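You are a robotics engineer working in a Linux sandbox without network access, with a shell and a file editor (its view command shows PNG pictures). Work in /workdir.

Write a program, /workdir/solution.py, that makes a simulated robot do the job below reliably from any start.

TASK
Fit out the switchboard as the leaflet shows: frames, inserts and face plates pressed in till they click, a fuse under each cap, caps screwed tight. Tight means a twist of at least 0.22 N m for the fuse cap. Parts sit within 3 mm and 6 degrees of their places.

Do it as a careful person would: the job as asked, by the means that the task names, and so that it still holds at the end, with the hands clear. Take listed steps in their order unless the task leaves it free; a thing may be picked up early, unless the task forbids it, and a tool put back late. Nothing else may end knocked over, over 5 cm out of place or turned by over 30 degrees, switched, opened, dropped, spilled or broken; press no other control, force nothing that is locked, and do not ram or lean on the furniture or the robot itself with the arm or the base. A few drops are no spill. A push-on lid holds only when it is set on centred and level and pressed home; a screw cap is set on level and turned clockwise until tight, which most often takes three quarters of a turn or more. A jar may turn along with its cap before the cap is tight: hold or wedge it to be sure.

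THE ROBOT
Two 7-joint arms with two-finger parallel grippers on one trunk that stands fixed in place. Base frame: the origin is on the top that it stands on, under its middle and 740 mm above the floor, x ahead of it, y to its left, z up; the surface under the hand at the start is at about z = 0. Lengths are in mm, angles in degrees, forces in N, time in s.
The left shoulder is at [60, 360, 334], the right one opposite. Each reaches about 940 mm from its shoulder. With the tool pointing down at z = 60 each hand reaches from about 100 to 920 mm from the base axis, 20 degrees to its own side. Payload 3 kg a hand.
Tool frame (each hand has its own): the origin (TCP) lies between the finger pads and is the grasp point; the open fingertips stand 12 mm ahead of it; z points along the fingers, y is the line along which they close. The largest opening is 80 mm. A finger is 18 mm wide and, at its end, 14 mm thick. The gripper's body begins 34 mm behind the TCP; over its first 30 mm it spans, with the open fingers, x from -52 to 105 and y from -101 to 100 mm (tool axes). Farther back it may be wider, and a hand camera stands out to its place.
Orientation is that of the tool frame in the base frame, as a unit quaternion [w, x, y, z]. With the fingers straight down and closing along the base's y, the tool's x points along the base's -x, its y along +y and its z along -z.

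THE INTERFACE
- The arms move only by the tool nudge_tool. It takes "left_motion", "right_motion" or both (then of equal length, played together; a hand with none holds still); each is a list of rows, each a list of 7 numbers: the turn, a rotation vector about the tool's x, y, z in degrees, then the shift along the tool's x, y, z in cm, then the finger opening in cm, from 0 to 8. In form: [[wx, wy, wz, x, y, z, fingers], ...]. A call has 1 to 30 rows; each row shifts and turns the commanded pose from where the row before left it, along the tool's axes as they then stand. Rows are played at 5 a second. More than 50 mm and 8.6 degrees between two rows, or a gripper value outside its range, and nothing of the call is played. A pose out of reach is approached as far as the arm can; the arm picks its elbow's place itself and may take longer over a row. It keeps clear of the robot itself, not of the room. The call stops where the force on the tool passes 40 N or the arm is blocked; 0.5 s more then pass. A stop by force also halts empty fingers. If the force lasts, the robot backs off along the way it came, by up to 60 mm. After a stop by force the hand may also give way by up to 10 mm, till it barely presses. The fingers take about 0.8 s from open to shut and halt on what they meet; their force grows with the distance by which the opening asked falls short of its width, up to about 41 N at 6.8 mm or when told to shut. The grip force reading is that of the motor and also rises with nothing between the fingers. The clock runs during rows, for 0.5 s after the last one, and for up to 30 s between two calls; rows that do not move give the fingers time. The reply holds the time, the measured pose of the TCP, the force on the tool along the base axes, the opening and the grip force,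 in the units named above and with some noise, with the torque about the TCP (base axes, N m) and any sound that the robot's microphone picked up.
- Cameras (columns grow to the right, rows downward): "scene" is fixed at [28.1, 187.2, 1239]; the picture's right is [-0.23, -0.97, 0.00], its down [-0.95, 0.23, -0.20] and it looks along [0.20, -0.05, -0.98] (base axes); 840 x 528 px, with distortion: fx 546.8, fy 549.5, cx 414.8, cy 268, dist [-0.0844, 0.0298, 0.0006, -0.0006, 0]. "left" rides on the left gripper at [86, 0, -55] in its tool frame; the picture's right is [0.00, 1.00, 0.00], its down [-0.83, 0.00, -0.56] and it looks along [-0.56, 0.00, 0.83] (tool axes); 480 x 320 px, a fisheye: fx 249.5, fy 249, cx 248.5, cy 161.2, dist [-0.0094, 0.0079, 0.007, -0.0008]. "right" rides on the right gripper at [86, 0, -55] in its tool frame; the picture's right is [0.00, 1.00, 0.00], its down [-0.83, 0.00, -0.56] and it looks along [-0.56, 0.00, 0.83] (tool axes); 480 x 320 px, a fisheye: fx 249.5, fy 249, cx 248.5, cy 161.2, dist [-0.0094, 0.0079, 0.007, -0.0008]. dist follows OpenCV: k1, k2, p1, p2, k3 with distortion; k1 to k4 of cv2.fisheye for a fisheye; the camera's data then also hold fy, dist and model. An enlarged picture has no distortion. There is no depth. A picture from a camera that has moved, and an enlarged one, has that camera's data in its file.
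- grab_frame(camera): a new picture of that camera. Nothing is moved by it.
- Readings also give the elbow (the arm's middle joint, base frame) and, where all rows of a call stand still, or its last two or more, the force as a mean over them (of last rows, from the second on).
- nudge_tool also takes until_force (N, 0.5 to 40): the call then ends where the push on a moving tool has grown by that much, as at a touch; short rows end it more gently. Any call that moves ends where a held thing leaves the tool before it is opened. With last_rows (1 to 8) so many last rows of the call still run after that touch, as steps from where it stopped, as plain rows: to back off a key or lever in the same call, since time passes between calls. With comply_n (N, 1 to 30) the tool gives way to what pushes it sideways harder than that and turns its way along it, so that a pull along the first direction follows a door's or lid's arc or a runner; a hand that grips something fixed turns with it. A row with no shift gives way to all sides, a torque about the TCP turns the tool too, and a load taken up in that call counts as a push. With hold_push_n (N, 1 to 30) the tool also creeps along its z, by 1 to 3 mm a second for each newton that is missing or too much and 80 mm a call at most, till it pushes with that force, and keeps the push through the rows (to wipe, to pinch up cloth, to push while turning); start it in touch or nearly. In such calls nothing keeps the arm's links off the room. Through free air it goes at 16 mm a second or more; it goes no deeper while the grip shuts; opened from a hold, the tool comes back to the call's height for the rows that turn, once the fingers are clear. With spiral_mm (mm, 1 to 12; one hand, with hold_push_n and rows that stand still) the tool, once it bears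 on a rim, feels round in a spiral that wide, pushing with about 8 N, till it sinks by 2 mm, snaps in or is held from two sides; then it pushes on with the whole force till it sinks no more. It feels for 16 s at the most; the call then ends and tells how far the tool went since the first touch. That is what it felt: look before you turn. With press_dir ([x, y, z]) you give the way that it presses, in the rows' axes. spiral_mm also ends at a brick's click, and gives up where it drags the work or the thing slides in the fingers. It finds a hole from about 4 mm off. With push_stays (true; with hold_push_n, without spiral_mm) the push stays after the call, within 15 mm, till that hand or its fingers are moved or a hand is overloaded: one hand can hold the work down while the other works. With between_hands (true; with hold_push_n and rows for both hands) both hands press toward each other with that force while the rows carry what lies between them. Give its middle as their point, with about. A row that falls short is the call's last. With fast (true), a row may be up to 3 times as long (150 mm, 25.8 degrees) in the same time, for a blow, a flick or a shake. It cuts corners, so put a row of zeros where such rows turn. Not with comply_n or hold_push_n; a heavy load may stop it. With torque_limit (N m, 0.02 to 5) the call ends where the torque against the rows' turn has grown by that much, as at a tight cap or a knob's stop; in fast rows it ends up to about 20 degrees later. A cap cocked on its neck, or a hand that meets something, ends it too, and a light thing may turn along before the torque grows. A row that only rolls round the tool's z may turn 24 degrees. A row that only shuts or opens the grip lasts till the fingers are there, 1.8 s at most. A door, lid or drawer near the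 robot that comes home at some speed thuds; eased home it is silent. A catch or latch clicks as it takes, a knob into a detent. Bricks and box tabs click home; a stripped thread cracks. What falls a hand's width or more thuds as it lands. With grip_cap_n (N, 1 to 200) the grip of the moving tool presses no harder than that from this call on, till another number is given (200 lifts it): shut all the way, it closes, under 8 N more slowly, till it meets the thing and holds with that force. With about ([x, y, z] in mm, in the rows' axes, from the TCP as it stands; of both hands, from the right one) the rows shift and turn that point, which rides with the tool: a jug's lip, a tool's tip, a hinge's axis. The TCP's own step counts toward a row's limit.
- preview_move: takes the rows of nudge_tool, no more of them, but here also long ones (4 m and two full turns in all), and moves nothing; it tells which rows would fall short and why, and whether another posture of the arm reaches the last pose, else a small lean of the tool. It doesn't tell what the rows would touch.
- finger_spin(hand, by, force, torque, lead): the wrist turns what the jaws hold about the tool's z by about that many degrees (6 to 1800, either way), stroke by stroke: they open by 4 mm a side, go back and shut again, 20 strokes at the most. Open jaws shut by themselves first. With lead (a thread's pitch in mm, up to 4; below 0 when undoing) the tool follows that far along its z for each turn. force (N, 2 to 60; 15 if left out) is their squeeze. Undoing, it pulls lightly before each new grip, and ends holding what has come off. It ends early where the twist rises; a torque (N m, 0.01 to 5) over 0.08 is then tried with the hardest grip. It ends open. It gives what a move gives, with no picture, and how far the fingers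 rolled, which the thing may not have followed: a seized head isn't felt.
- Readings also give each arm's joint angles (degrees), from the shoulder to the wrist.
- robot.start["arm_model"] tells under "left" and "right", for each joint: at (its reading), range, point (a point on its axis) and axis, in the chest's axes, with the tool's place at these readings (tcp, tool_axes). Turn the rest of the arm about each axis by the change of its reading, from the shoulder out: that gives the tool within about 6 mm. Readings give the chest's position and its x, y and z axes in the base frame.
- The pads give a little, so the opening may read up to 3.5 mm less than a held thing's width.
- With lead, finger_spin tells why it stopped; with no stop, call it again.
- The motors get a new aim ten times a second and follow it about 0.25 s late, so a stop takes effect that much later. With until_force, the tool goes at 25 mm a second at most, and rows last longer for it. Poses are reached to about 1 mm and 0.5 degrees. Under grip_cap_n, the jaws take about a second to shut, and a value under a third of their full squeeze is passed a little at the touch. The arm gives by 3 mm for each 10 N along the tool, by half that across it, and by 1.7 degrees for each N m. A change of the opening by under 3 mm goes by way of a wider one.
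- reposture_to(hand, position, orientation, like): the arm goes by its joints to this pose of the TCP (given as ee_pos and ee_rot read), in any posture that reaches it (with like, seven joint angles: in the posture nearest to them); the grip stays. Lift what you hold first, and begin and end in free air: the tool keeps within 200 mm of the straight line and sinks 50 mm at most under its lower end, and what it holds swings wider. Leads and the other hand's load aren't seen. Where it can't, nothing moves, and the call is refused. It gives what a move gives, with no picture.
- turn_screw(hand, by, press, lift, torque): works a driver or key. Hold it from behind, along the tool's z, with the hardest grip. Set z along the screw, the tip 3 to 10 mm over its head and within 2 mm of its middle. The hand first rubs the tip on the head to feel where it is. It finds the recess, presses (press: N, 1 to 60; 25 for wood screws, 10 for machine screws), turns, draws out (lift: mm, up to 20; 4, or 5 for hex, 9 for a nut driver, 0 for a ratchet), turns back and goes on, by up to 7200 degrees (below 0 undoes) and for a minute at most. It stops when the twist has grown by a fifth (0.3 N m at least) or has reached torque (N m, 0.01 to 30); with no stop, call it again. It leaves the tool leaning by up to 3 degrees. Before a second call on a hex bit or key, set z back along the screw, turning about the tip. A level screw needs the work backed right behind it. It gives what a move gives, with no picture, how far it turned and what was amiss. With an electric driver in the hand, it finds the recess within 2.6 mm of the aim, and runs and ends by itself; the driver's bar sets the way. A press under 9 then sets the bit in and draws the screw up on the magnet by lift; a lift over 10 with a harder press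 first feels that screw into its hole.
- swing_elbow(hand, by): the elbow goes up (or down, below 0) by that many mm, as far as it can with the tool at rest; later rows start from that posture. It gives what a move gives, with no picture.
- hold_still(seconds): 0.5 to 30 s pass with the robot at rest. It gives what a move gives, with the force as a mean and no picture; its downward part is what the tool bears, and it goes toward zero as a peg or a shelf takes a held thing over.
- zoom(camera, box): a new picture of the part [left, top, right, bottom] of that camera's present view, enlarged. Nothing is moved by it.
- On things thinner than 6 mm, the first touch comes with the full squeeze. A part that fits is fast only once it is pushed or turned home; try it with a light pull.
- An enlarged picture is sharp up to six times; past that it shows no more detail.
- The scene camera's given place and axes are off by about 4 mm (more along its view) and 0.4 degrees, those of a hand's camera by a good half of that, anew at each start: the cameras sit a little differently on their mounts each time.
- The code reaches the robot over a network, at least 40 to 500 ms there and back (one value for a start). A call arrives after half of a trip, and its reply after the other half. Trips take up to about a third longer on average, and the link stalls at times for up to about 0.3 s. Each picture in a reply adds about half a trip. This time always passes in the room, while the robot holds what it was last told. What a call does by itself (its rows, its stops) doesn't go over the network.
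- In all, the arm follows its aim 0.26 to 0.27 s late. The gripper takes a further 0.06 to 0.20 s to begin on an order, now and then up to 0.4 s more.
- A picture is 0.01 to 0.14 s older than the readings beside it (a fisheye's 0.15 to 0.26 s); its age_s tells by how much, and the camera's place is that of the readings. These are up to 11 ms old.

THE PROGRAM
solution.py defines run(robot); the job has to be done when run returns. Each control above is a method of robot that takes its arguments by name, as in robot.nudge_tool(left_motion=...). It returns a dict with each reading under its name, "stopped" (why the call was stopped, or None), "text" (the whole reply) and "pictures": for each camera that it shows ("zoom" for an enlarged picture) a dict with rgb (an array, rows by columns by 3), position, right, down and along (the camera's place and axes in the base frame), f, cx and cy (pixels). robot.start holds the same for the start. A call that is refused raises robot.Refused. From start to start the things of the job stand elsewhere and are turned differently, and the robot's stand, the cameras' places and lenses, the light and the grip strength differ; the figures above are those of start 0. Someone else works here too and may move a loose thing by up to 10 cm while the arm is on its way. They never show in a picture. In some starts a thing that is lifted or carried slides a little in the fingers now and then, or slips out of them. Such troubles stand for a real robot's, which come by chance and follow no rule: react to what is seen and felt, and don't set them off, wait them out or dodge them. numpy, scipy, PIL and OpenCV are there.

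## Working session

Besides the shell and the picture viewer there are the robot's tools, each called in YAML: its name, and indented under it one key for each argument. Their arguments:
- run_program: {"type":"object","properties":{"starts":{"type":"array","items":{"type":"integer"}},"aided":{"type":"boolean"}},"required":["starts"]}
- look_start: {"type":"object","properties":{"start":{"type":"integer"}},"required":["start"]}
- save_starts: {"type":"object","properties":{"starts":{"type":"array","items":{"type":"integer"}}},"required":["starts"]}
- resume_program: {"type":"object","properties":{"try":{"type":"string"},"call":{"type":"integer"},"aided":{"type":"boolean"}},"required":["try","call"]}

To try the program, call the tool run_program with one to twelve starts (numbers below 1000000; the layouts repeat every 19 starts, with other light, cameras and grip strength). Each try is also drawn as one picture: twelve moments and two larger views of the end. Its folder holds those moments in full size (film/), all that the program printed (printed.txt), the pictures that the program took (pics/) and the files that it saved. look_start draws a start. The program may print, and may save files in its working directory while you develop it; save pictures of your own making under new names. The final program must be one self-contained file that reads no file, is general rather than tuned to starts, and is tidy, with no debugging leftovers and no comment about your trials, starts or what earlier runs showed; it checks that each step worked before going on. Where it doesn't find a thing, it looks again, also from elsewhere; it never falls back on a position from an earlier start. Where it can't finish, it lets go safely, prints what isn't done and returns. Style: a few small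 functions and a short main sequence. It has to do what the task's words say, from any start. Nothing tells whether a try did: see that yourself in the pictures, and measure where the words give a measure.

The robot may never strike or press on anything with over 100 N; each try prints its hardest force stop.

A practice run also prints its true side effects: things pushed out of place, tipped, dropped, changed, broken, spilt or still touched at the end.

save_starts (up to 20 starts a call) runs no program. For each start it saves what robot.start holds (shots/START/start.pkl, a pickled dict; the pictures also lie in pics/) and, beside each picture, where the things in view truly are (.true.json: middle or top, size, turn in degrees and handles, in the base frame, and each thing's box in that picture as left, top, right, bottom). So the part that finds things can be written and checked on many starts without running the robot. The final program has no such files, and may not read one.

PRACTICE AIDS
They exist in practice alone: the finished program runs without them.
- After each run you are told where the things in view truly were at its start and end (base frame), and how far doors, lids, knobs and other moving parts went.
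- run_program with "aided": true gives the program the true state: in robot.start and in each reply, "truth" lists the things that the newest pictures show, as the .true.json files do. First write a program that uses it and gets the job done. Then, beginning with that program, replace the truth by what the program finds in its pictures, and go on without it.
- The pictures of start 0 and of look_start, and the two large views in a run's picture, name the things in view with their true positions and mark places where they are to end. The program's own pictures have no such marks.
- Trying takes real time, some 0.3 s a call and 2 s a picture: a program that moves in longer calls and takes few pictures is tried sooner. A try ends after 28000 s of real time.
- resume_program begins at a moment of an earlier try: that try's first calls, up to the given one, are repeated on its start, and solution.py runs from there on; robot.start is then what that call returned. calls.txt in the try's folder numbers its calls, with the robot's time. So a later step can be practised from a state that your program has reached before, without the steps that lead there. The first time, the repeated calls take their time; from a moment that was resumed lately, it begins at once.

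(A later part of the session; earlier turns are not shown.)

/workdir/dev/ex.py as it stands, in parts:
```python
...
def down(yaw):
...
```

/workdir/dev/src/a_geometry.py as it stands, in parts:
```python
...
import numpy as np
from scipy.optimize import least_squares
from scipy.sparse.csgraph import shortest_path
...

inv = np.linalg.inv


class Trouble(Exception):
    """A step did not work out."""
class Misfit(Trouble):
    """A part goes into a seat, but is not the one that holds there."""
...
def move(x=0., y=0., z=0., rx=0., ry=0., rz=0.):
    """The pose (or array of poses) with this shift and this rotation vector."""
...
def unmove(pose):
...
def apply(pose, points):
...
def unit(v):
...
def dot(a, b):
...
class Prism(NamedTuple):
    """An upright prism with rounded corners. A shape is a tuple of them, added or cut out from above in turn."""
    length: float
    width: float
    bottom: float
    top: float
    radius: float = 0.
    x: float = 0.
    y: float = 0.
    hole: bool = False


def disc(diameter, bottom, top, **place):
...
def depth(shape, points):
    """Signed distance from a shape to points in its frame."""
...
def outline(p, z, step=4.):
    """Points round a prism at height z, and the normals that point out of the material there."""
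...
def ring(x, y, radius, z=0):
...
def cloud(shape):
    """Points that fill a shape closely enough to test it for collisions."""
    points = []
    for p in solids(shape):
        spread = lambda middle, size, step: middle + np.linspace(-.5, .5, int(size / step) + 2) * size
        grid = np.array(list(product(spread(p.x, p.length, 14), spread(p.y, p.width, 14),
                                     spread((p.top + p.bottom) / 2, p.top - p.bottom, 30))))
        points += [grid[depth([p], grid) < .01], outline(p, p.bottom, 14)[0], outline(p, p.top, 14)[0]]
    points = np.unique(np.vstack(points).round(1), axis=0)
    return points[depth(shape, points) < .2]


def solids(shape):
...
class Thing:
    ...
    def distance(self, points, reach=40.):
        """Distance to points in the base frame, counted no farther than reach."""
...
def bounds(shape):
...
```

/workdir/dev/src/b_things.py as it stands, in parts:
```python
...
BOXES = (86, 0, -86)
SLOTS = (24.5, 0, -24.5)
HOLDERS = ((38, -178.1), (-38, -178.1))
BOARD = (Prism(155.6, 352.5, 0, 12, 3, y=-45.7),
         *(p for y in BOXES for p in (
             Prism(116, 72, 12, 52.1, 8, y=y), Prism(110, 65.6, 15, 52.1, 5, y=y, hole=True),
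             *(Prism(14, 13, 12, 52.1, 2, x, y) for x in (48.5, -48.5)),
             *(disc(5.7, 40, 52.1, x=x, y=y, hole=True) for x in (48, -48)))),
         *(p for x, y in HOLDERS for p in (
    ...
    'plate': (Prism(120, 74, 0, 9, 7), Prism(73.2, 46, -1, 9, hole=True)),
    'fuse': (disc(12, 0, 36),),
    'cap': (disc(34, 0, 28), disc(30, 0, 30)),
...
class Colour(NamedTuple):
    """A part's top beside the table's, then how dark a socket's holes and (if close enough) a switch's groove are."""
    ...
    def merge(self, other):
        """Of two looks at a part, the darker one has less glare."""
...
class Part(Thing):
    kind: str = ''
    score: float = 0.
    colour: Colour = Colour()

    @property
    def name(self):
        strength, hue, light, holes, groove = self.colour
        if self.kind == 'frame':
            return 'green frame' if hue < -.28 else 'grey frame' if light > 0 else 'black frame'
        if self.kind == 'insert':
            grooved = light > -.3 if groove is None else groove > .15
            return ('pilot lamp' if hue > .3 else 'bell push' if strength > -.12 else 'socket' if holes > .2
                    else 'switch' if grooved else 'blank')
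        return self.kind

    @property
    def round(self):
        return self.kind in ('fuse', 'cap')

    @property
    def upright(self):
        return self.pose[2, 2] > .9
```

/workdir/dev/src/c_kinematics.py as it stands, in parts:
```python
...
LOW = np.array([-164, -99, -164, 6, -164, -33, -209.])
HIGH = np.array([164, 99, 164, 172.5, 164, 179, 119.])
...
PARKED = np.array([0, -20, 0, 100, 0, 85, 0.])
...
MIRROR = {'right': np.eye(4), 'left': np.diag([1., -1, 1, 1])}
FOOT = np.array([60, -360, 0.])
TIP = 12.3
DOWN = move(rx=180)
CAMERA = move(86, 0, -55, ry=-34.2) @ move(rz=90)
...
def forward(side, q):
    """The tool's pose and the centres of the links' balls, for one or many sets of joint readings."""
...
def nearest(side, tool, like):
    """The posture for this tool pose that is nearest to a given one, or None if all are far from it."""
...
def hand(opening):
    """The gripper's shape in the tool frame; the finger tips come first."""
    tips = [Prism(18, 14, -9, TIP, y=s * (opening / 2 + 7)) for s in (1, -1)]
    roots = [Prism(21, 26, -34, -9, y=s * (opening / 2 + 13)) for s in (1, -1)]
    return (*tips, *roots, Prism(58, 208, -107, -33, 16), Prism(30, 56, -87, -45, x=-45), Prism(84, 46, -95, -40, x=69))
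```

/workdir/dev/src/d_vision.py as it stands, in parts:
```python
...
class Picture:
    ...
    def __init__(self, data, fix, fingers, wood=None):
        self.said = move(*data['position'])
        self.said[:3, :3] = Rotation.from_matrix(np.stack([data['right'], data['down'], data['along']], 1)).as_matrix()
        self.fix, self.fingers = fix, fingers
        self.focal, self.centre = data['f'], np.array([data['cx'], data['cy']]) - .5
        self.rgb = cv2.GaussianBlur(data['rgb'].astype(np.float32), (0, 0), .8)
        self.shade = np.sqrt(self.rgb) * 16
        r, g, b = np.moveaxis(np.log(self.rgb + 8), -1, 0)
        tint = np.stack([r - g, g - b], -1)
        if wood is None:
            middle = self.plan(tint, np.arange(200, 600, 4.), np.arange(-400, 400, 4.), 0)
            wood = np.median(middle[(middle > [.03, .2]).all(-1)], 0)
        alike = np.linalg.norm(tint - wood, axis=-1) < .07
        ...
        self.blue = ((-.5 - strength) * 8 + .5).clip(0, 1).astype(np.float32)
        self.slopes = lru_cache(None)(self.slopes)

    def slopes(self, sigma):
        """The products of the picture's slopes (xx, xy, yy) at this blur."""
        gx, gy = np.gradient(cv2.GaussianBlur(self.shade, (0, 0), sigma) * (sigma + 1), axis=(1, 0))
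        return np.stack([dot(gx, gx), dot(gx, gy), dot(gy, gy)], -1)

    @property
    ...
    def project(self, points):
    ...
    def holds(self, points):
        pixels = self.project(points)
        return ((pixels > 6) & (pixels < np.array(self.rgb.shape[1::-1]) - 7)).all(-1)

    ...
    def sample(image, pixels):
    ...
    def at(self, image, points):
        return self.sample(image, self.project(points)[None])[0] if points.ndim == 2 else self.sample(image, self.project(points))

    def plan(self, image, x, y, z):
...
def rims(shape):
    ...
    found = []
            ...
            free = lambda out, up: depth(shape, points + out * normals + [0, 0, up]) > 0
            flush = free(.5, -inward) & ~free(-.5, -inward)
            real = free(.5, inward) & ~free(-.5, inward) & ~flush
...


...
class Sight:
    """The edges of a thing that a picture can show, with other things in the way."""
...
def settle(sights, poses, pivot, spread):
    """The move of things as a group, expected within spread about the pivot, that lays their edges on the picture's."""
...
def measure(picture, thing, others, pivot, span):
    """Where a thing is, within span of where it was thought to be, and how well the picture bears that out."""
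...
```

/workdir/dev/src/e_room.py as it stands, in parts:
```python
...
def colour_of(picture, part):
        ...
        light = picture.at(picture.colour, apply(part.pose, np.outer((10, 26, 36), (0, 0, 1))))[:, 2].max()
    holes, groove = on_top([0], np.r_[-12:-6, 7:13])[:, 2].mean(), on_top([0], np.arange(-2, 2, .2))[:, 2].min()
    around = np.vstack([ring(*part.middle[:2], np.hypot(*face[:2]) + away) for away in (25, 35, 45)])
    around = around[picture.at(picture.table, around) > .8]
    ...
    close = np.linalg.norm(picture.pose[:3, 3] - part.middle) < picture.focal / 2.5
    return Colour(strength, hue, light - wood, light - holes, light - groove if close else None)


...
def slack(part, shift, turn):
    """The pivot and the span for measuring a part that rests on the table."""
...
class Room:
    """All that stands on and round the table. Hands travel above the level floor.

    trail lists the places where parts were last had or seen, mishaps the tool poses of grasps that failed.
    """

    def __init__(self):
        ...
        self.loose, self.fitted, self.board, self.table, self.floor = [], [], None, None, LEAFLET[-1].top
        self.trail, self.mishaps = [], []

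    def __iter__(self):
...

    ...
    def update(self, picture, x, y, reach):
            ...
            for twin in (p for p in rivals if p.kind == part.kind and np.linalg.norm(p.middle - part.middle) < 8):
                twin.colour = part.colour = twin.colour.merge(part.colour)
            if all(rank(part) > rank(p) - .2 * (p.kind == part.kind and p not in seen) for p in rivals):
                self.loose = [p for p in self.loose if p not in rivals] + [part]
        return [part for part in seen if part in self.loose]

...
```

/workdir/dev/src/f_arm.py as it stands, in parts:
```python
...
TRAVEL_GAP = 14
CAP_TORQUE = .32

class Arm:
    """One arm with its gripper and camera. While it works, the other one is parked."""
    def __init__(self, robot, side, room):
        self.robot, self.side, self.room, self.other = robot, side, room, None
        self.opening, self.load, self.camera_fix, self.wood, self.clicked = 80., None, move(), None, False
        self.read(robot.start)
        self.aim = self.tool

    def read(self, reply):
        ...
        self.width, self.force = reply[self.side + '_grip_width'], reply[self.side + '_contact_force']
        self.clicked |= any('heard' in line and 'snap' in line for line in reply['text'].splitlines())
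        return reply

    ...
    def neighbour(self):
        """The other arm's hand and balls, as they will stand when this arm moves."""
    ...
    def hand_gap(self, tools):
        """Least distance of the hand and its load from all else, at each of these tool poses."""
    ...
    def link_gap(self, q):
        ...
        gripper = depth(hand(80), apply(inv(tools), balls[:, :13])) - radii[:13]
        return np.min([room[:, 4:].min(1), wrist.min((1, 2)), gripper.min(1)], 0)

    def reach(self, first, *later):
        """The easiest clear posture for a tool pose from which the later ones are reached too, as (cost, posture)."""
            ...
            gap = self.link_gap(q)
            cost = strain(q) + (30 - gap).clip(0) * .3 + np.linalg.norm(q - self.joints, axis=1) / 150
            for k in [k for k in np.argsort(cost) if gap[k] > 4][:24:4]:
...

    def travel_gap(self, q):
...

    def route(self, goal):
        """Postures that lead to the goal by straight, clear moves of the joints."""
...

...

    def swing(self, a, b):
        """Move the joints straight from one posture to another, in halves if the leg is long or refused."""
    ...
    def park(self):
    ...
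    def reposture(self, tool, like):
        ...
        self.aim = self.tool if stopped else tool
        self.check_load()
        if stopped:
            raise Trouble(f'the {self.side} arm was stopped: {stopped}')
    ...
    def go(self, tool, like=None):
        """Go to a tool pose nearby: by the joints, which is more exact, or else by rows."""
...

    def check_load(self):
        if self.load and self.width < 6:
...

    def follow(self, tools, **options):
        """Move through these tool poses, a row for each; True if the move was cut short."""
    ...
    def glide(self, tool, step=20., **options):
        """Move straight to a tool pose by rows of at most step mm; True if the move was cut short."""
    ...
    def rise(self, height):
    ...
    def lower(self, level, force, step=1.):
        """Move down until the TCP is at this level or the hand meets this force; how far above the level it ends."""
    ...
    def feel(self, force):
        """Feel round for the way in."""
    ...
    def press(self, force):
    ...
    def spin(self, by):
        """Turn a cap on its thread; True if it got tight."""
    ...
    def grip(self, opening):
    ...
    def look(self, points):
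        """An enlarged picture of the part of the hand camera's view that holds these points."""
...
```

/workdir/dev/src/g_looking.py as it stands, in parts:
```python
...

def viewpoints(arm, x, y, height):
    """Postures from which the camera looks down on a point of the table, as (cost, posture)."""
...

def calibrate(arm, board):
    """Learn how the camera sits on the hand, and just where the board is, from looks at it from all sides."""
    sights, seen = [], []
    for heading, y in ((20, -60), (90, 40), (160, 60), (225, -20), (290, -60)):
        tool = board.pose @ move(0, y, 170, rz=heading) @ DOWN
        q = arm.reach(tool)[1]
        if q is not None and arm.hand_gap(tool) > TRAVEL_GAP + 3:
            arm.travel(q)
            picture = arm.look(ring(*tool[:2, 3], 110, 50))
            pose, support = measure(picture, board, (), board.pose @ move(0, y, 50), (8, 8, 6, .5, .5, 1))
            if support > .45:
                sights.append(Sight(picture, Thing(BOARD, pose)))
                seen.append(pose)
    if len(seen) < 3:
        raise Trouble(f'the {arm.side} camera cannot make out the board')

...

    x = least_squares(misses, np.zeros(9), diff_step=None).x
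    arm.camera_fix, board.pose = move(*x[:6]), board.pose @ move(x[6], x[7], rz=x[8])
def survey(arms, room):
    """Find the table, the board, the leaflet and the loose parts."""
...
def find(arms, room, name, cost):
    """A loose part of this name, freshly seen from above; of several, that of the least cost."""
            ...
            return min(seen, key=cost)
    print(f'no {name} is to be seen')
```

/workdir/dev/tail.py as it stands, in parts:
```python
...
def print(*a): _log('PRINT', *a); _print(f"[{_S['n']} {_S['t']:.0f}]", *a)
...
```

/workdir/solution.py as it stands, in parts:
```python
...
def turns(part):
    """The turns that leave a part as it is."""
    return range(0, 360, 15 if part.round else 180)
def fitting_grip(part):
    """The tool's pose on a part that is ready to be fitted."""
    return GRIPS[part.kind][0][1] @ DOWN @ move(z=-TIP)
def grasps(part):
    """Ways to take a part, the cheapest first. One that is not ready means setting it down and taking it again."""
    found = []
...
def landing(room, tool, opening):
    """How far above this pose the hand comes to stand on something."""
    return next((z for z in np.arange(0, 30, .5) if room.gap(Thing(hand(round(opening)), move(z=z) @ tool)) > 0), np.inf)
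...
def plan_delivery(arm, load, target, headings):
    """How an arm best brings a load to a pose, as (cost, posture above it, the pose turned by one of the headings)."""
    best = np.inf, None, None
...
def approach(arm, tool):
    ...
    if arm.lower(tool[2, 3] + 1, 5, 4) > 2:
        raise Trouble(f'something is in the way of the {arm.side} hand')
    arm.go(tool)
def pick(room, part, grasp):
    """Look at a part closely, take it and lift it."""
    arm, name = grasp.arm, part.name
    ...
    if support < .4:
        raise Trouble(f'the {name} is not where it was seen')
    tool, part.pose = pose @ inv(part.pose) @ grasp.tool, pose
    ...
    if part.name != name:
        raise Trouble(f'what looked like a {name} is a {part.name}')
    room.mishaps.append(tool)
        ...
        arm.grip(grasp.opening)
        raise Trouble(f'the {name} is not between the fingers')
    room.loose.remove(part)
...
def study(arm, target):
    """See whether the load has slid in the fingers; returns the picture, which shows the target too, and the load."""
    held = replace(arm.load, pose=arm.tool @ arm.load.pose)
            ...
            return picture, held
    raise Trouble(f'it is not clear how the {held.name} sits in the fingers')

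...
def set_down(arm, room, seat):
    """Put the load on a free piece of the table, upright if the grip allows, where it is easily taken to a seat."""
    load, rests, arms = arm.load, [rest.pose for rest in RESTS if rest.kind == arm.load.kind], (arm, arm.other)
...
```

```bash
cd /workdir/dev; cp -r src src_036; cd src; python - <<'E'
def sub(f,a,b):
    s=open(f).read(); assert s.count(a)==1,(f,a,s.count(a)); open(f,'w').write(s.replace(a,b))
def between(f,a,b,new):
    s=open(f).read(); i=s.index(a); j=s.index(b,i) if b else len(s); open(f,'w').write(s[:i]+new+s[j:])
# geometry
sub('a_geometry.py',"    hole: bool = False\n","    hole: bool = False\n    painted: bool = False\n")
sub('a_geometry.py',"from scipy.optimize","from scipy.ndimage import gaussian_filter, map_coordinates\nfrom scipy.optimize")
sub('a_geometry.py',"inv = np.linalg.inv\n","inv = np.linalg.inv\nrandom = np.random.default_rng(0)\n")
sub('b_things.py',"'fuse': (disc(12, 0, 36),),","'fuse': (disc(12, 0, 35.6), disc(12, 15, 21, painted=True)),")
sub('b_things.py',"    colour: Colour = Colour()\n","    colour: Colour = Colour()\n    failures: int = 0\n")
sub('b_things.py',"groove > .15","groove > .22")
sub('c_kinematics.py',"""    return (*tips, *roots, Prism(58, 208, -107, -33, 16), Prism(30, 56, -87, -45, x=-45), Prism(84, 46, -95, -40, x=69))""",
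"""    return (*tips, *roots, Prism(58, 208, -107, -33, 16), Prism(30, 56, -87, -45, x=-45),
            Prism(54, 46, -95, -40, x=54), Prism(28, 46, -95, -47, x=94))""")
# vision
f='d_vision.py'
sub(f,"""        self.rgb = cv2.GaussianBlur(data['rgb'].astype(np.float32), (0, 0), .8)
        self.shade = np.sqrt(self.rgb) * 16
        r, g, b = np.moveaxis(np.log(self.rgb + 8), -1, 0)
""","""        rgb = cv2.GaussianBlur(data['rgb'].astype(np.float32), (0, 0), .8)
        self.shade, self.blurs = np.sqrt(rgb) * 16, {}
        r, g, b = np.moveaxis(np.log(rgb + 8), -1, 0)
""")
sub(f,"        self.slopes = lru_cache(None)(self.slopes)\n","")
sub(f,"""        gx, gy = np.gradient(cv2.GaussianBlur(self.shade, (0, 0), sigma) * (sigma + 1), axis=(1, 0))
        return np.stack([dot(gx, gx), dot(gx, gy), dot(gy, gy)], -1)
""","""        if sigma not in self.blurs:
            gx, gy = np.gradient(cv2.GaussianBlur(self.shade, (0, 0), sigma) * (sigma + 1), axis=(1, 0))
            self.blurs[sigma] = np.stack([dot(gx, gx), dot(gx, gy), dot(gy, gy)], -1)
        return self.blurs[sigma]
""")
sub(f,"self.rgb.shape[1::-1]","self.shade.shape[1::-1]")
sub(f,"""        return self.sample(image, self.project(points)[None])[0] if points.ndim == 2 else self.sample(image, self.project(points))
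""","""        pixels = self.project(points).reshape(len(points), -1, 2)
        return self.sample(image, pixels).reshape(points.shape[:-1] + image.shape[2:])

    def cover(self, things):
        \"\"\"An image that is 1 where these things are.\"\"\"
        image = np.zeros_like(self.table)
        for thing in things:
            for p in solids(thing.shape):
                pixels = self.project(apply(thing.pose, bounds((p,))))
                cv2.fillConvexPoly(image, cv2.convexHull(pixels.astype(np.int32)), 1)
        return cv2.dilate(image, np.ones((9, 9)))
""")
sub(f,"flush = free(.5, -inward) & ~free(-.5, -inward)","flush = free(.5, -inward) & ~free(-.5, -inward) & (not p.painted)")
sub(f,"for p in solids(shape):\n        points, normals = outline(p, 0, .3)","for p in (p for p in solids(shape) if not p.painted):\n        points, normals = outline(p, 0, .3)")
# room
f='e_room.py'
sub(f,"""    holes, groove = on_top([0], np.r_[-12:-6, 7:13])[:, 2].mean(), on_top([0], np.arange(-2, 2, .2))[:, 2].min()
""","""    holes = on_top([0], np.r_[-12:-6, 7:13])[:, 2].mean()
    groove = on_top([0], (-5, -4, 4, 5))[:, 2].mean() - on_top([0], np.arange(-1.6, 1.7, .2))[:, 2].min()
""")
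sub(f,"light - groove if close","groove if close")
sub(f,"""    trail lists the places where parts were last had or seen, mishaps the tool poses of grasps that failed.
""","""    trail lists the places where parts were last had or seen, mishaps the tool poses of grasps that failed.
    stray is a part that may lie any way up, views show the board without it, clicked tells whether it was heard to click.
""")
sub(f,"        self.trail, self.mishaps = [], []\n","        self.trail, self.mishaps, self.stray, self.views, self.clicked = [], [], None, [], False\n")
sub(f,"twin.colour = part.colour = twin.colour.merge(part.colour)\n","twin.colour = part.colour = twin.colour.merge(part.colour)\n                part.failures = twin.failures\n")
s=open(f).read()
s=s.rstrip('\n')+'''


# ---------------------------------------------------------------- finding a part that lies any way up

def climb(merit, poses, shape, steps, tries):
    """Better each of some poses of a shape by random moves of these sizes; returns them and their merits."""
    middle, each = move(*bounds(shape).mean(0)), np.arange(len(poses))
    scale = np.repeat([1, 80 / np.linalg.norm(np.ptp(bounds(shape), axis=0))], 3)
    for step in steps:
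        moves = random.normal(0, step * scale, (tries, len(poses), 6)) * (np.arange(tries) > 0)[:, None, None]
        trials = poses @ middle @ move(*moves.reshape(-1, 6).T).reshape(tries, -1, 4, 4) @ inv(middle)
        merits = merit(trials.reshape(-1, 4, 4)).reshape(tries, -1)
        poses = trials[merits.argmax(0), each]
    return poses, merits.max(0)


def evidence(room, picture, earlier, points):
    """How far a picture speaks for (1) or against (-1) something new at each point, given an earlier one or none."""
    if earlier:
        change = np.linalg.norm(picture.at(picture.shade, points) - earlier.at(earlier.shade, points), axis=-1)
        new = (change / 20 - .7).clip(-.4, 1)
    else:
        new = 1 - picture.at(picture.cover(room), points)
    bare = picture.at(np.maximum(picture.table, picture.blue), points)
    return (new * (1 - bare) - bare) * picture.holds(points)


def rough_poses(room, shape, pairs, x, y, reach):
    """Poses, the best first, in which a shape fills the space where pictures show something new, and rests on the room."""
    corner, step = np.array([x - reach, y - reach, -6]), 3.
    grid = corner + np.moveaxis(np.mgrid[:2 * reach:step, :2 * reach:step, :120:step], 0, -1)
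    clear = np.min([grid[..., 2], *(thing.distance(grid, 6.) for thing in room)], 0)
    clear[((grid[..., :2] < room.table[0]) | (grid[..., :2] > room.table[1])).any(-1)] = -6
    new = np.mean([evidence(room, *pair, grid) for pair in pairs], 0)
    odds = (gaussian_filter(new * (clear > 0), .7) - .4).clip(0).ravel() ** 2
    if odds.sum() < .1:
        return [], []
    new, size = gaussian_filter(new, .5), np.ptp(bounds(shape), axis=0)
    points = random.uniform(*bounds(shape)[[0, -1]], (2000, 3))
    points = np.vstack([points[depth(shape, points) < 0][:60], random.permutation(cloud(shape))[:60]])

    def merit(poses):
        cells = np.moveaxis(apply(poses, points) - corner, -1, 0) / step
        fill, gaps = (map_coordinates(volume, cells, order=1, cval=-1) for volume in (new, clear))
        return fill.mean(1) + gaps.min(1).clip(None, 0) / 25 - cells[2].mean(1) * step / 250

    lean = random.choice([0, 0, 90, 180], 400) if size[0] < 60 else random.choice([0, 0, 0, 180], 400)
    starts = grid.reshape(-1, 3)[random.choice(len(odds), 400, p=odds / odds.sum())]
    poses = move(*starts.T, rz=random.uniform(0, 360, 400)) @ move(rx=lean) @ move(rz=random.choice([0, 90], 400))
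    poses, merits = climb(merit, poses @ move(*-bounds(shape).mean(0)), shape, np.geomspace(size.max() / 6, .6, 40), 6)
    return poses[np.argsort(-merits)], np.sort(merits)[::-1]


def fit_edges(room, shape, pose, pictures):
    """The pose near a given one that best lays a shape's edges on those of several pictures, and their support."""
    for blur in (1.2, .5):
        sights = [Sight(picture, Thing(shape, pose), [room.board, *room.fitted]) for picture in pictures]
        sights = [sight for sight in sights if len(sight.points) > 10]
        if len(sights) < 2:
            return pose, 0.
        merit = lambda poses: np.mean([sight.support(poses, blur) for sight in sights], 0)
        (pose,), (support,) = climb(merit, pose[None], shape, blur * np.geomspace(1.5, .4, 6), 80)
    return pose, support


def locate(room, part, pairs, x, y, reach):
    """The pose of a stray part within reach of a point, from pairs of a picture and an earlier one or none; or None."""
    found, tried = [], []
    for pose, merit in zip(*rough_poses(room, part.shape, pairs, x, y, reach)):
        points = apply(pose, cloud(part.shape))
        if len(tried) < 16 and merit > 0 and all(
                abs(depth(part.shape, apply(inv(other), points))).max() > 3 or other[:3, 2] @ pose[:3, 2] < 0 for other in tried):
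            tried.append(pose)
            found.append((*fit_edges(room, part.shape, pose, [picture for picture, _ in pairs]), merit))
    pose, support, _ = max(found, key=lambda f: f[1] + f[2] / 3, default=(None, 0, 0))
    return pose if support > .4 else None

'''
open(f,'w').write(s)
# arm
f='f_arm.py'
sub(f,"""        self.opening, self.load, self.camera_fix, self.wood, self.clicked = 80., None, move(), None, False
        self.read(robot.start)
        self.aim = self.tool
""","""        self.opening, self.load, self.camera_fix, self.wood, self.way = 80., None, move(), None, []
        self.read(robot.start)
        self.aim = self.tool
""")
sub(f,"self.clicked |= any","self.room.clicked |= any")
sub(f,"""        return np.min([room[:, 4:].min(1), wrist.min((1, 2)), gripper.min(1)], 0)""",
"""        column = apply(MIRROR[self.other.side], FOOT + np.outer((60, 120, 180), (0, 0, 1)))
        aloof = depth(hand(80)[4:], apply(inv(tools), column)) - 100
        return np.min([room[:, 4:].min(1), wrist.min((1, 2)), gripper.min(1), aloof.min(1)], 0)""")
sub(f,"np.linalg.norm(q - self.joints, axis=1) / 150","np.linalg.norm(q - self.joints, axis=1) / (50 if self.load else 150)")
between(f,"    def route(self, goal):","    def swing",'''    def waypoints(self, goal, count):
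        """Postures to go by: on, over and beside the straight line to the goal, the last way, and some at random."""
        line = np.linspace(self.joints, goal, 5)
        tools = forward(self.side, line)[0]
        tools[:, :3, 3] = np.linspace(*tools[[0, -1], :3, 3], 5)
        near = [nearest(self.side, move(x, 0, z) @ tool, q)
                for tool, q in zip(tools, line) for x, z in product((0, -70, 70), (0, 50, 120, 200))]
        astray = line[random.choice([0, 0, 1, 2, 3, 4, 4], count)] + random.normal(0, random.uniform(3, 35, (count, 1)), (count, 7))
        return [*(q for q in near if q is not None), *self.way, PARKED, *astray.clip(LOW + 6, HIGH - 6)]

    def route(self, goal, count):
        """Postures that lead to the goal by straight, clear moves of the joints, low if there is a load; or None."""
        nodes = np.array([self.joints, goal, *self.waypoints(goal, count)])
        need = self.travel_gap(nodes)
        keep = (need > TRAVEL_GAP) | (np.arange(len(nodes)) < 2)
        nodes, need = nodes[keep], need[keep].clip(None, TRAVEL_GAP + 3) - 3
        height = forward(self.side, nodes)[0][:, 2, 3] * (self.load is not None)
        cost, tested = cdist(nodes, nodes) + 30 + abs(height[:, None] - height) / 2, set()
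        for _ in range(100 + 2 * count):
            length, before = shortest_path(cost, indices=1, return_predecessors=True)
            if np.isinf(length[0]):
                return None
            path = [0]
            while path[-1] != 1:
                path.append(before[path[-1]])
            legs = [leg for leg in zip(path, path[1:]) if leg not in tested]
            if not legs:
                return list(nodes[path])
            a, b = max(legs, key=lambda leg: leg[1] == 1)
            tested.add((a, b))
            steps = int(abs(nodes[a] - nodes[b]).max() / 2.5) + 3
            if (self.travel_gap(np.linspace(nodes[a], nodes[b], steps)) < np.linspace(need[a], need[b], steps)).any():
                cost[a, b] = cost[b, a] = 0

    def travel(self, goal):
        """Go to a posture by a clear way."""
        if self.parked:
            self.other.park()
        way = self.route(goal, 30) or self.route(goal, 250)
        if way is None:
            raise Trouble(f'no clear way for the {self.side} arm')
        self.way = way
        for a, b in zip(way, way[1:]):
            self.swing(a, b)

''')
sub(f,"""        self.check_load()
        if stopped:""","""        self.check_load(stopped)
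        if stopped:""")
between(f,"    def check_load","    def follow",'''    def check_load(self, stopped):
        if self.load and (self.width < 6 or 'left the tool' in (stopped or '')):
            self.room.stray = self.let_go()
            raise Trouble(f'the {self.room.stray.name} slipped out of the fingers')

    def let_go(self):
        part, self.load = self.load, None
        part.pose = self.tool @ part.pose
        self.room.trail.append(part.middle[:2])
        self.grip(self.width + 8)
        return part

''')
sub(f,"        self.check_load()\n        return bool","        self.check_load(reply['stopped'])\n        return bool")
sub(f,"CAP_TORQUE = .32","CAP_TORQUE = .3")
# looking
f='g_looking.py'
between(f,"def viewpoints","def calibrate",'''FROM_ABOVE = ((0, 0), *product((14, 28), range(0, 360, 60)))


def viewpoints(x, y, height, stances):
    """Tool poses that aim the camera at a point of the table, leaning so far to such a side, as (cost, pose, rays)."""
    for lean, side in stances:
        aside = move(x, y, rz=side) @ move(ry=lean) @ move(z=height, rz=-side)
        rays = np.linspace(np.vstack([ring(x, y, 30), ring(x, y, height / 3)]), aside[:3, 3], 20)
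        for heading in range(0, 360, 60):
            tool = aside @ move(rz=heading) @ DOWN @ move(ry=22) @ move(*-CAMERA[:3, 3])
            yield abs(lean - stances[0][0]) / 4, tool, rays


def best_view(arms, x, y, height, stances):
    """The arm and the posture that see a point with the least effort and the least in the way; or None."""
    least, best = np.inf, None
    for arm, (cost, tool, rays) in product(arms, viewpoints(x, y, height, stances)):
        if cost + 2 < least and arm.hand_gap(tool) > TRAVEL_GAP + 3:
            effort, q = arm.reach(tool)
            if cost + effort < least:
                balls = np.vstack([forward(arm.side, q)[1][:13], arm.neighbour()[1][:13]])
                gaps = [thing.distance(rays) for thing in arm.room.fixed if thing is not arm.room.board]
                gaps.append(cdist(rays.reshape(-1, 3), balls).min(1).reshape(gaps[0].shape) - 66)
                cost += effort + 25 * (np.min(gaps, (0, 1)) < 0).mean()
                if cost < least:
                    least, best = cost, (arm, q)
    return best


def look_from(arm, posture, points):
    arm.travel(posture)
    return arm.look(points)


def look_down(arms, x, y, height, radius):
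    """A picture of the table round a point, or None."""
    view = best_view(arms, x, y, height, FROM_ABOVE)
    return view and look_from(*view, ring(x, y, radius))


def look_round(arms, points):
    """Pictures of some points from three sides, each with what is needed to take it again."""
    x, y, _ = points.mean(0)
    for side in (0, 120, 240):
        if view := best_view(arms, x, y, 380, list(product((36, 24), (side, side - 20, side + 20)))):
            yield look_from(*view, points), (*view, points)


''')
between(f,"    for heading, y in ((20","    if len(seen) < 3",'''    for heading, y in ((20, -60), (90, 40), (160, 60), (225, -20), (290, -60)):
        for x, z in ((0, 170), (60, 170), (60, 240), (120, 240), (120, 310)):
            tool = board.pose @ move(x, y, z, rz=heading) @ DOWN
            q = arm.reach(tool)[1]
            if q is not None and arm.hand_gap(tool) > TRAVEL_GAP + 3:
                middle = board.pose @ move(0, y, 50)
                pose, support = measure(picture := look_from(arm, q, apply(middle, ring(0, 0, 110))), board, (), middle, (8, 8, 6, .5, .5, 1))
                if support > .45:
                    sights.append(Sight(picture, Thing(BOARD, pose)))
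                    seen.append(pose)
                    break
''')
sub(f,", diff_step=None","")
sub(f,"""    print(f'no {name} is to be seen')
""","""    print(f'no {name} is to be seen')


def recover(arms, room):
    \"\"\"The stray part, looked for on the board and then ever farther from where it was lost; or None.\"\"\"
    part = room.stray
    room.loose = [p for p in room.loose if p is not part]
    lost = part.middle[:2]
    places = [p for p in lost + 190 * np.array(list(product(range(-3, 4), repeat=2)))
              if (p > room.table[0] - 60).all() and (p < room.table[1] + 60).all()]
    pose = None
    if room.board.distance(np.r_[lost, 12][None], 200.) < 150:
        pairs = [(look_from(*view), earlier) for earlier, view in room.views]
        pose = locate(room, part, pairs, *room.board.middle[:2], 230)
    for x, y in sorted(places, key=lambda place: np.linalg.norm(place - lost)):
        if pose is None:
            pairs = [(picture, None) for picture, _ in look_round(arms, ring(x, y, 190))]
            pose = locate(room, part, pairs, x, y, 160) if len(pairs) > 1 else None
    if pose is None:
        room.stray = None
        return print(f'the {part.name} that was lost is not to be seen')
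    part.pose = pose
    room.loose.append(part)
    return part
""")
E
cat > h_handling.py <<'E'
# ---------------------------------------------------------------- taking parts and setting them down

HOVER = 55
PAD = 3.8
# For each kind: the width between the fingers and the pose of their pads on the part. It is fitted with the first.
GRIPS = {'frame': ((28.3, move(z=10.8, rz=90)), (56, move(z=10.8))),
         'insert': ((45, move(z=20.5)), (23.3, move(z=20.5, rz=90))),
         'plate': ((74, move(z=10.8)), (23.4, move(48.3, 0, 10.8, rz=90)), (14, move(0, 30, 10.8))),
         'fuse': ((12, move(z=32)), (36, move(z=18, rx=90))),
         'cap': ((34, move(z=20.5)),)}
# How high above its seat each kind comes to rest when it misses the way in.
STUCK = {'frame': 6.3, 'insert': 15, 'plate': 5.7, 'fuse': 22, 'cap': 11.5}


class Grasp(NamedTuple):
    """One that is not ready means setting the part down and taking it again."""
    cost: float
    tool: np.ndarray
    width: float
    ready: bool
    opening: float = 80.
    hover: float = HOVER
    arm: Arm = None
    posture: np.ndarray = None


class Errand(NamedTuple):
    """What it costs each arm to bring a part to its seat, and whether the fingers have to keep high on it there."""
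    costs: dict
    shallow: bool


def turns(part, step=15):
    """The turns that leave a part as it is."""
    return np.arange(0, 360, step if part.round else 180)


def fitting_grip(part):
    """The tool's pose on a part that is ready to be fitted."""
    return GRIPS[part.kind][0][1] @ DOWN @ move(z=-PAD)


def backed_off(tool, distance):
    """A tool pose moved up square to the line along which the fingers close."""
    return move(*distance * unit([0, 0, 1] - tool[2, 1] * tool[:3, 1])) @ tool


def grasps(part, shallow):
    """Ways to take a part, the cheapest first."""
    found = []
    for k, (width, pads) in enumerate(GRIPS[part.kind]):
        slides = (0, -4, 4, -18, 18, -32, 32)[:7 if width > 50 else 3]
        lifts = (0, 3.5, 7.5)[:2 if pads[2, 3] < 15 else 3]
        turn, flip, slide, tilt, lift = np.array(list(product(
            turns(part), (0, 180)[:k + 1], slides, np.arange(-180, 180, 7.5), lifts))).T
        local = move(rz=turn) @ pads @ DOWN @ move(rz=flip) @ move(slide, ry=tilt) @ move(z=-PAD)
        tools = part.pose @ local
        tools[:, 2, 3] += (2.3 - apply(tools, bounds(hand(width)[:2]))[..., 2].min(1)).clip(0) + lift
        ready = (k == 0) & (tilt == 0) & (slide == 0) & (lift >= shallow)
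        lean, askew = np.degrees(np.arccos(-np.stack([tools, local])[..., 2, 2].clip(-1, 1)))
        roll = np.degrees(np.arcsin(abs(tools[:, 2, 1]).clip(0, 1)))
        cost = 12 * ~ready + 3 * k + (lean + 2 * askew) / 18 + (askew - 35).clip(0) / 2 + (roll + lift) / 3 + np.sqrt(abs(slide)) / 2
        usable = (roll < 35) & (apply(tools, cloud(hand(width)[2:]))[..., 2].min(1) > 2) & (lean < 61)
        found += [Grasp(cost[i], tools[i], width, ready[i]) for i in np.flatnonzero(usable)]
    return sorted(found, key=lambda grasp: grasp.cost)


def landing(room, tool, opening):
    """How far above this pose the hand comes to stand on something."""
    return next((z for z in np.arange(0, 30, .5) if room.gap(Thing(hand(round(opening)), move(z=z) @ tool)) > 0), np.inf)


def plan_errand(arms, room, part, seat):
    load = replace(part, pose=inv(fitting_grip(part)))
    high = landing(room, seat @ fitting_grip(part), GRIPS[part.kind][0][0] + 4)
    return Errand({arm: min(plan_delivery(arm, load, seat, turns(part, 45))[0], 40) for arm in arms}, high > STUCK[part.kind] - 2)


def plan_grasp(room, part, errand):
    """The best way for either arm to take a part; its arm is None if there is none."""
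    best, least = Grasp(np.inf, None, 0, False), min(errand.costs.values())
    for grasp in grasps(part, errand.shallow):
        if grasp.cost + least + 2 > best.cost:
            break
        openings = {min(80, round(grasp.width + spare)) for spare in (6, 12)}
        gap, opening = max((room.gap(Thing(hand(opening), grasp.tool)), opening) for opening in openings)
        if gap < 1.2:
            continue
        risk = 2 * max(3 - gap, 0) + 7 * sum(np.linalg.norm(unmove(inv(m) @ grasp.tool)) < 25 for m in room.mishaps)
        for hover, (arm, onward) in product((HOVER, HOVER / 2), errand.costs.items()):
            cost, above = grasp.cost + risk + 3 * (hover < HOVER) + (onward if grasp.ready else least), backed_off(grasp.tool, hover)
            if cost + 2 < best.cost and room.gap(Thing(hand(opening), above)) > 4:
                effort, posture = arm.reach(above, grasp.tool)
                if cost + effort < best.cost:
                    best = grasp._replace(cost=cost + effort, opening=opening, hover=hover, arm=arm, posture=posture)
    return best


def plan_delivery(arm, load, target, headings):
    """How an arm best brings a load to a pose, as (cost, posture above it, the pose turned by one of the headings)."""
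    best = np.inf, None, None
    for heading in headings:
        pose = move(*target[:3, 3], rz=heading) @ move(*-target[:3, 3]) @ target
        tool = pose @ inv(load.pose)
        if arm.room.gap(Thing(hand(80)[4:], tool)) > 2:
            best = min(best, (*arm.reach(move(z=HOVER) @ tool, tool), pose), key=lambda b: b[0])
    return best


def approach(arm, tool):
    """Come down to a tool pose from above it, ready to stop at a touch."""
    arm.go(backed_off(tool, np.clip(arm.aim[2, 3] - tool[2, 3], 0, 40)))
    if arm.glide(backed_off(tool, 1), 4., until_force=5) and arm.tool[2, 3] > tool[2, 3] + 3:
        raise Trouble(f'something is in the way of the {arm.side} hand')
    arm.go(tool)


def pick(room, part, grasp):
    """Look at a part closely, take it and lift it."""
    arm, name = grasp.arm, part.name
    room.mishaps.append(grasp.tool)
    arm.grip(grasp.opening)
    picture = look_from(arm, grasp.posture, np.vstack([part.corners, ring(*part.middle[:2], 45, part.middle[2])]))
    pose, support = measure(picture, part, [room.board, *room.fitted, *room.loose], *slack(part, 7, 8))
    if support < .4:
        raise Trouble(f'the {name} is not where it was seen')
    tool, part.pose = pose @ inv(part.pose) @ grasp.tool, pose
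    if part is not room.stray:
        part.colour = part.colour.merge(colour_of(picture, part))
    if part.name != name:
        raise Trouble(f'what looked like a {name} is a {part.name}')
    room.stray = part
    approach(arm, tool)
    arm.grip(0)
    if abs(arm.width + 1 - grasp.width) > 3:
        arm.grip(grasp.opening)
        raise Trouble(f'the {name} is not between the fingers')
    x, _, z = (inv(arm.tool) @ tool)[:3, 3]
    arm.load, part.pose, room.stray, room.clicked = part, move(x, 0, z) @ inv(tool) @ pose, None, False
    room.loose.remove(part)
    room.mishaps.pop()
    arm.rise(grasp.hover)


def study(arm, target):
    """See whether the load has slid in the fingers; returns the picture, which shows the target too, and the load."""
    held = replace(arm.load, pose=arm.tool @ arm.load.pose)
    picture = arm.look(np.vstack([held.corners, replace(held, pose=target).corners, ring(*target[:2, 3], 45, 50)]))
    for span, most in (((3, 1, 0, .1, .1, .3), 2.5), ((.1, 1, 10, .1, 12, .3), 10), ((12, .6, 12, .5, 40, .5), 30)):
        pose, support = measure(picture, held, (), arm.tool @ move(z=5), span)
        if support > .5 and np.linalg.norm(apply(pose, cloud(held.shape)) - held.points, axis=1).mean() < most:
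            if span[2]:
                arm.load.pose = inv(arm.tool) @ pose
                arm.load.pose[1, 3] -= (inv(arm.tool) @ pose @ inv(held.pose) @ arm.tool)[1, 3]
            return picture, replace(held, pose=pose)
    raise Trouble(f'it is not clear how the {held.name} sits in the fingers')


def resting(load):
    """The load on the table at the origin, as near to upright as the hand can put it there."""
    x, y, z = load.pose[:3, 2]
    for lean in np.linspace(np.degrees(np.arctan2(x, -z)) * (abs(y) < .5), 0, 40):
        turn = DOWN @ move(ry=lean)
        points = apply(turn, load.points)
        tool = move(*-points.mean(0)[:2], -points[:, 2].min()) @ turn
        if abs(lean) < 91 and Thing(hand(80)[4:], tool).points[:, 2].min() > 2:
            break
    return tool @ load.pose


def free_spots(arm, room, errand):
    """Places on the table for the load, the best first: free, near, and handy for the arm that is to take it on."""
    spots = np.array(list(product(range(160, 660, 40), np.arange(*room.table[:, 1] + [100, -100], 40), [3])))
    size = np.ptp(bounds(arm.load.shape), axis=0).max() / 2
    free = np.min([*(part.distance(spots, 200.) - 30 - size for part in room.loose),
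                   *(thing.distance(spots + [0, 0, z], 200.) - 25 - size for thing in room.fixed for z in (0, 40)),
                   cdist(room.trail[-3:], spots[:, :2]).min(0) - 20], 0)
    sides = arm.side, min(errand.costs, key=errand.costs.get).side
    awkward = abs(cdist([apply(MIRROR[side], FOOT[None])[0] for side in sides], spots) - 520).max(0)
    way = np.linalg.norm(spots - arm.tool[:3, 3], axis=1)
    return spots[np.argsort(awkward + way / 4 - 2 * free.clip(None, 40) - 20 * free.clip(None, 0))[:30]]


def set_down(arm, room, seat):
    """Put the load on a free piece of the table, upright if the grip allows, where it is easily taken to a seat."""
    load, rest, errand = arm.load, resting(arm.load), plan_errand((arm, arm.other), room, arm.load, seat)
    best = np.inf, None, None
    for n, ((x, y, _), heading) in enumerate(product(free_spots(arm, room, errand), (90, 0, 45, 135))):
        if best[0] < 12 + n / 3:
            break
        cost, posture, target = plan_delivery(arm, load, move(x, y) @ rest, (heading, heading + 180))
        if cost < best[0] and rest[2, 2] > .99:
            again = plan_grasp(room, replace(load, pose=target), errand)
            cost += min(again.cost - min(errand.costs.values()), 60) + 20 * (not again.ready)
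        best = min(best, (cost, posture, target), key=lambda b: b[0])
    _, posture, target = best
    if posture is None:
        raise Trouble(f'there is no room to put the {load.name} down')
    arm.travel(posture)
    sure = False
    with suppress(Trouble):
        sure = study(arm, target) and target[2, 2] > .99
    tool = target @ inv(load.pose)
    arm.go(move(z=HOVER - 15) @ tool)
    arm.lower(tool[2, 3] + 5, 4, 4)
    sure &= abs(arm.lower(tool[2, 3] - 3, 3) - 3) < 2.9
    room.loose.append(arm.let_go())
    room.stray = None if sure else load
    arm.rise(HOVER)

E
cat > i_job.py <<'E'
# ---------------------------------------------------------------- the job

# For each kind: the opening with which the finger tips press on it, and the height at which they do.
PRESS = {'frame': (12, 11), 'insert': (30, 25), 'plate': (52, 9), 'fuse': (0, 36), 'cap': (8, 30)}
INSERTS = (('socket', 'socket', 'socket'), ('switch', 'pilot lamp', 'switch'), ('blank', 'bell push', 'blank'))
# Each step names a part and the seats that it may go to. The plates look alike, but each clicks on one box only;
# the middle one comes last, as a wrong plate could not be taken out from between the others.
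STEPS = (*((f'{colour} frame', [(0, y, 44)]) for colour, y in zip(('black', 'grey', 'green'), BOXES)),
         *((name, [(x, y, 39)]) for names, y in zip(INSERTS, BOXES) for name, x in zip(names, SLOTS)),
         *(('plate', [(0, y, 52) for y in boxes]) for boxes in (BOXES[::2], BOXES[::2], BOXES[1:2])),
         *(('fuse', [(x, y, 24)]) for x, y in HOLDERS),
         *(('cap', [(x, y, 34)]) for x, y in HOLDERS))


def aim_at(arm, room, seat):
    """The seat as it is seen from above it, together with the load."""
    picture, held = study(arm, seat)
    things = [room.board, *(part for part in room.fitted if np.linalg.norm(part.middle - seat[:3, 3]) < 110)]
    sights = [Sight(picture, thing, [held, *things]) for thing in things]
    poses, sights = zip(*((thing.pose, sight) for thing, sight in zip(things, sights) if len(sight.points)))
    return settle(sights, poses, move(*seat[:3, 3]), (1.5, 1.5, .05, .05, .05, .3)) @ seat


def push_in(arm, seat, lowest):
    """Lower the load straight into its seat, feeling for the way if it meets a rim; True if it went in."""
    stuck, tool = STUCK[arm.load.kind], seat @ inv(arm.load.pose)
    approach(arm, move(z=max(stuck, lowest) + 2.5) @ tool)
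    if lowest < stuck - 2:
        arm.go(move(z=stuck - 2) @ tool)
        if arm.force[2] > 3:
            arm.feel(8)
    arm.lower(tool[2, 3] + lowest - 4, 8, 1.5)
    return arm.tool[2, 3] - tool[2, 3] < max(min(stuck - 2.5, 8), lowest + 1.5)


def hook_on(arm, seat, lowest):
    """Put a plate over the inserts: one end first, then drawn back against them, then level; True if it went down."""
    tilted = lambda y: seat @ move(3.5, y, 16, ry=3) @ move(z=-6.5) @ inv(arm.load.pose)
    approach(arm, tilted(0))
    arm.follow([tilted(y) for y in np.r_[[0] * 4, 2 * np.sin(np.linspace(0, 2 * np.pi, 19))]], hold_push_n=3)
    arm.glide(move(*-8 * seat[:3, 0]) @ arm.aim, .5, hold_push_n=3, until_force=6)
    window = arm.aim @ arm.load.pose @ move(z=6.5)
    arm.glide(window @ move(ry=-3) @ inv(window) @ arm.aim, hold_push_n=3)
    arm.press(8)
    x, _, z = (inv(seat) @ arm.tool @ arm.load.pose)[:3, 3]
    return z < lowest + 2 and (abs(x) < 2 or z < 2)


def put_in(arm, room, seat):
    """Lower the load into its seat as far as the fingers can follow; returns the seat as it was seen."""
    stuck = STUCK[arm.load.kind]
    _, posture, seat = plan_delivery(arm, arm.load, seat, turns(arm.load, 45))
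    if posture is None:
        raise Misfit(f'the {arm.side} arm cannot bring the {arm.load.name} to its place')
    arm.travel(posture)
    for _ in range(3):
        arm.go(move(z=stuck + 20) @ seat @ inv(arm.load.pose))
        seen = aim_at(arm, room, seat)
        lowest = landing(room, seen @ inv(arm.load.pose), arm.width + 4)
        if lowest > stuck + 3:
            break
        if (hook_on if arm.load.kind == 'plate' else push_in)(arm, seen, lowest) or room.clicked:
            if not (lowest or arm.load.round or room.clicked):
                arm.press(20)
                if not room.clicked:
                    arm.rise(HOVER)
                    raise Misfit(f'this {arm.load.name} does not click here')
            return seen
        arm.rise(stuck + 10)
    raise Trouble(f'the {arm.load.name} does not go in')


def squared_up(arm, part):
    """The fitting grip on a part that is nearest to the tool's pose."""
    tools = part.pose @ move(rz=turns(part, 1)) @ fitting_grip(part)
    return min(tools, key=lambda tool: np.linalg.norm(tool[:3, :3] - arm.tool[:3, :3]))


def touch(arm, part):
    """Bring the finger tips down on a part; returns how much higher it stands than it should."""
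    (opening, top), stuck = PRESS[part.kind], STUCK[part.kind]
    tool = move(z=top + TIP - fitting_grip(part)[2, 3]) @ squared_up(arm, part)
    arm.rise(tool[2, 3] + stuck + 4 - arm.tool[2, 3])
    arm.grip(opening)
    arm.go(move(z=stuck + 2) @ tool)
    return arm.lower(tool[2, 3] - 4, 6, 1.5) - 4


def press_home(arm, part):
    """Press a part down until it clicks; True if it has."""
    if not arm.room.clicked and touch(arm, part) > 2 and not arm.room.clicked:
        arm.feel(5)
    if not arm.room.clicked:
        arm.press(20)
    return arm.room.clicked


def stands_in(arm, fuse):
    return abs(touch(arm, fuse)) < 2


def screw_tight(arm, cap):
    """Screw a cap down; True if it got tight and is all the way down. One that is tight too soon is undone."""
    tight, upright = False, squared_up(arm, cap)
    for _ in range(6):
        height = touch(arm, cap)
        if tight and height < 1 or not -2 < height < 8:
            return -2 < height < 1
        arm.rise(5)
        arm.grip(44)
        approach(arm, move(z=height) @ squared_up(arm, cap))
        tight = arm.spin(-1260 + 180 * height) if tight else arm.spin(180 * height + 150)
    return False


def fasten(arm, room, part, seat):
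    """Make fast a part that lies in its seat."""
    room.stray = part
    if not {'fuse': stands_in, 'cap': screw_tight}.get(part.kind, press_home)(arm, part):
        raise Trouble(f'the {part.name} does not hold')
    room.stray, part.pose = None, seat
    room.fitted.append(part)


def install(arm, room, seats):
    """Fit the load to the first of these seats that takes it."""
    for seat in seats:
        with suppress(Misfit):
            seen = put_in(arm, room, seat)
            part = arm.let_go()
            part.pose = seen
            return fasten(arm, room, part, seat)
    raise Trouble(f'this {arm.load.name} does not fit')


def finish_in_place(arms, room, part, seat):
    """Make fast a part that has come to lie in its seat by itself."""
    load = replace(part, pose=inv(fitting_grip(part)))
    (_, posture, part.pose), arm = min(((plan_delivery(arm, load, seat, turns(part, 45)), arm) for arm in arms), key=lambda p: p[0][0])
    if posture is None:
        raise Trouble(f'the {part.name} cannot be reached')
    arm.travel(posture)
    room.loose.remove(part)
    fasten(arm, room, part, seat)


def take_and_fit(arms, room, part, seats):
    """Take a part and fit it, or else only take it so that it can be set down better; True once it is fitted."""
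    grasp = plan_grasp(room, part, plan_errand(arms, room, part, seats[0]))
    seat = min(seats, key=lambda seat: np.linalg.norm(seat[:3, 3] - part.pose[:3, 3]))
    seated = part.pose[2, 2] > .98 and (abs(seat[:3, 3] - part.pose[:3, 3]) < (2.5, 2.5, 8)).all()
    if seated and (room.clicked or part.round or grasp.arm is None):
        finish_in_place(arms, room, part, seat)
        return True
    if grasp.arm is None:
        raise Trouble(f'the {part.name} cannot be reached')
    pick(room, part, grasp)
    if grasp.ready:
        install(grasp.arm, room, seats)
    return grasp.ready


def do_step(arms, room, name, places):
    """Fetch a part and fit it to one of these places on the board, beginning anew where that goes wrong."""
    seats = [room.board.pose @ move(*place) for place in places]
    seats = [seat for seat in seats if not any(np.allclose(seat, part.pose) for part in room.fitted)]
    cost = lambda part: np.linalg.norm(part.middle - seats[0][:3, 3]) + 2000 * (max(.5 - part.score, 0) + part.failures)
    room.views = []
    for _ in range(20):
        part = None
        try:
            free_hands(arms, room, seats[0])
            room.views = room.views or list(look_round(arms, room.board.corners * [1, 1, 1.6]))
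            part = room.stray and recover(arms, room) or find(arms, room, name, cost)
            if part is None:
                break
            if take_and_fit(arms, room, part, seats):
                return
        except Trouble as why:
            print(f'{why}; trying again')
            if part:
                part.failures += 1
    raise Trouble(f'the {name} could not be fitted')


def free_hands(arms, room, seat):
    """Lift the hands off the work and put down what they hold."""
    for arm in arms:
        if arm.hand_gap(arm.tool) < 8 or room.stray and not arm.parked:
            arm.rise(HOVER)
        if arm.load:
            set_down(arm, room, seat)


def run(robot):
    room, steps = Room(), list(STEPS)
    left, right = arms = Arm(robot, 'left', room), Arm(robot, 'right', room)
    left.other, right.other = right, left
    try:
        survey(arms, room)
        while steps:
            do_step(arms, room, *steps[0])
            steps.pop(0)
    except Trouble as why:
        print(f'Stopped: {why}. Not fitted: {", ".join(name for name, _ in steps)}.')
    with suppress(Trouble):
        free_hands(arms, room, room.board and room.board.pose)
        for arm in arms:
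            arm.park()
E
sed -i 's/tight, upright = False, squared_up(arm, cap)/tight = False/' i_job.py; cd /workdir; dev/build final
```

```text
1506 solution.py
```

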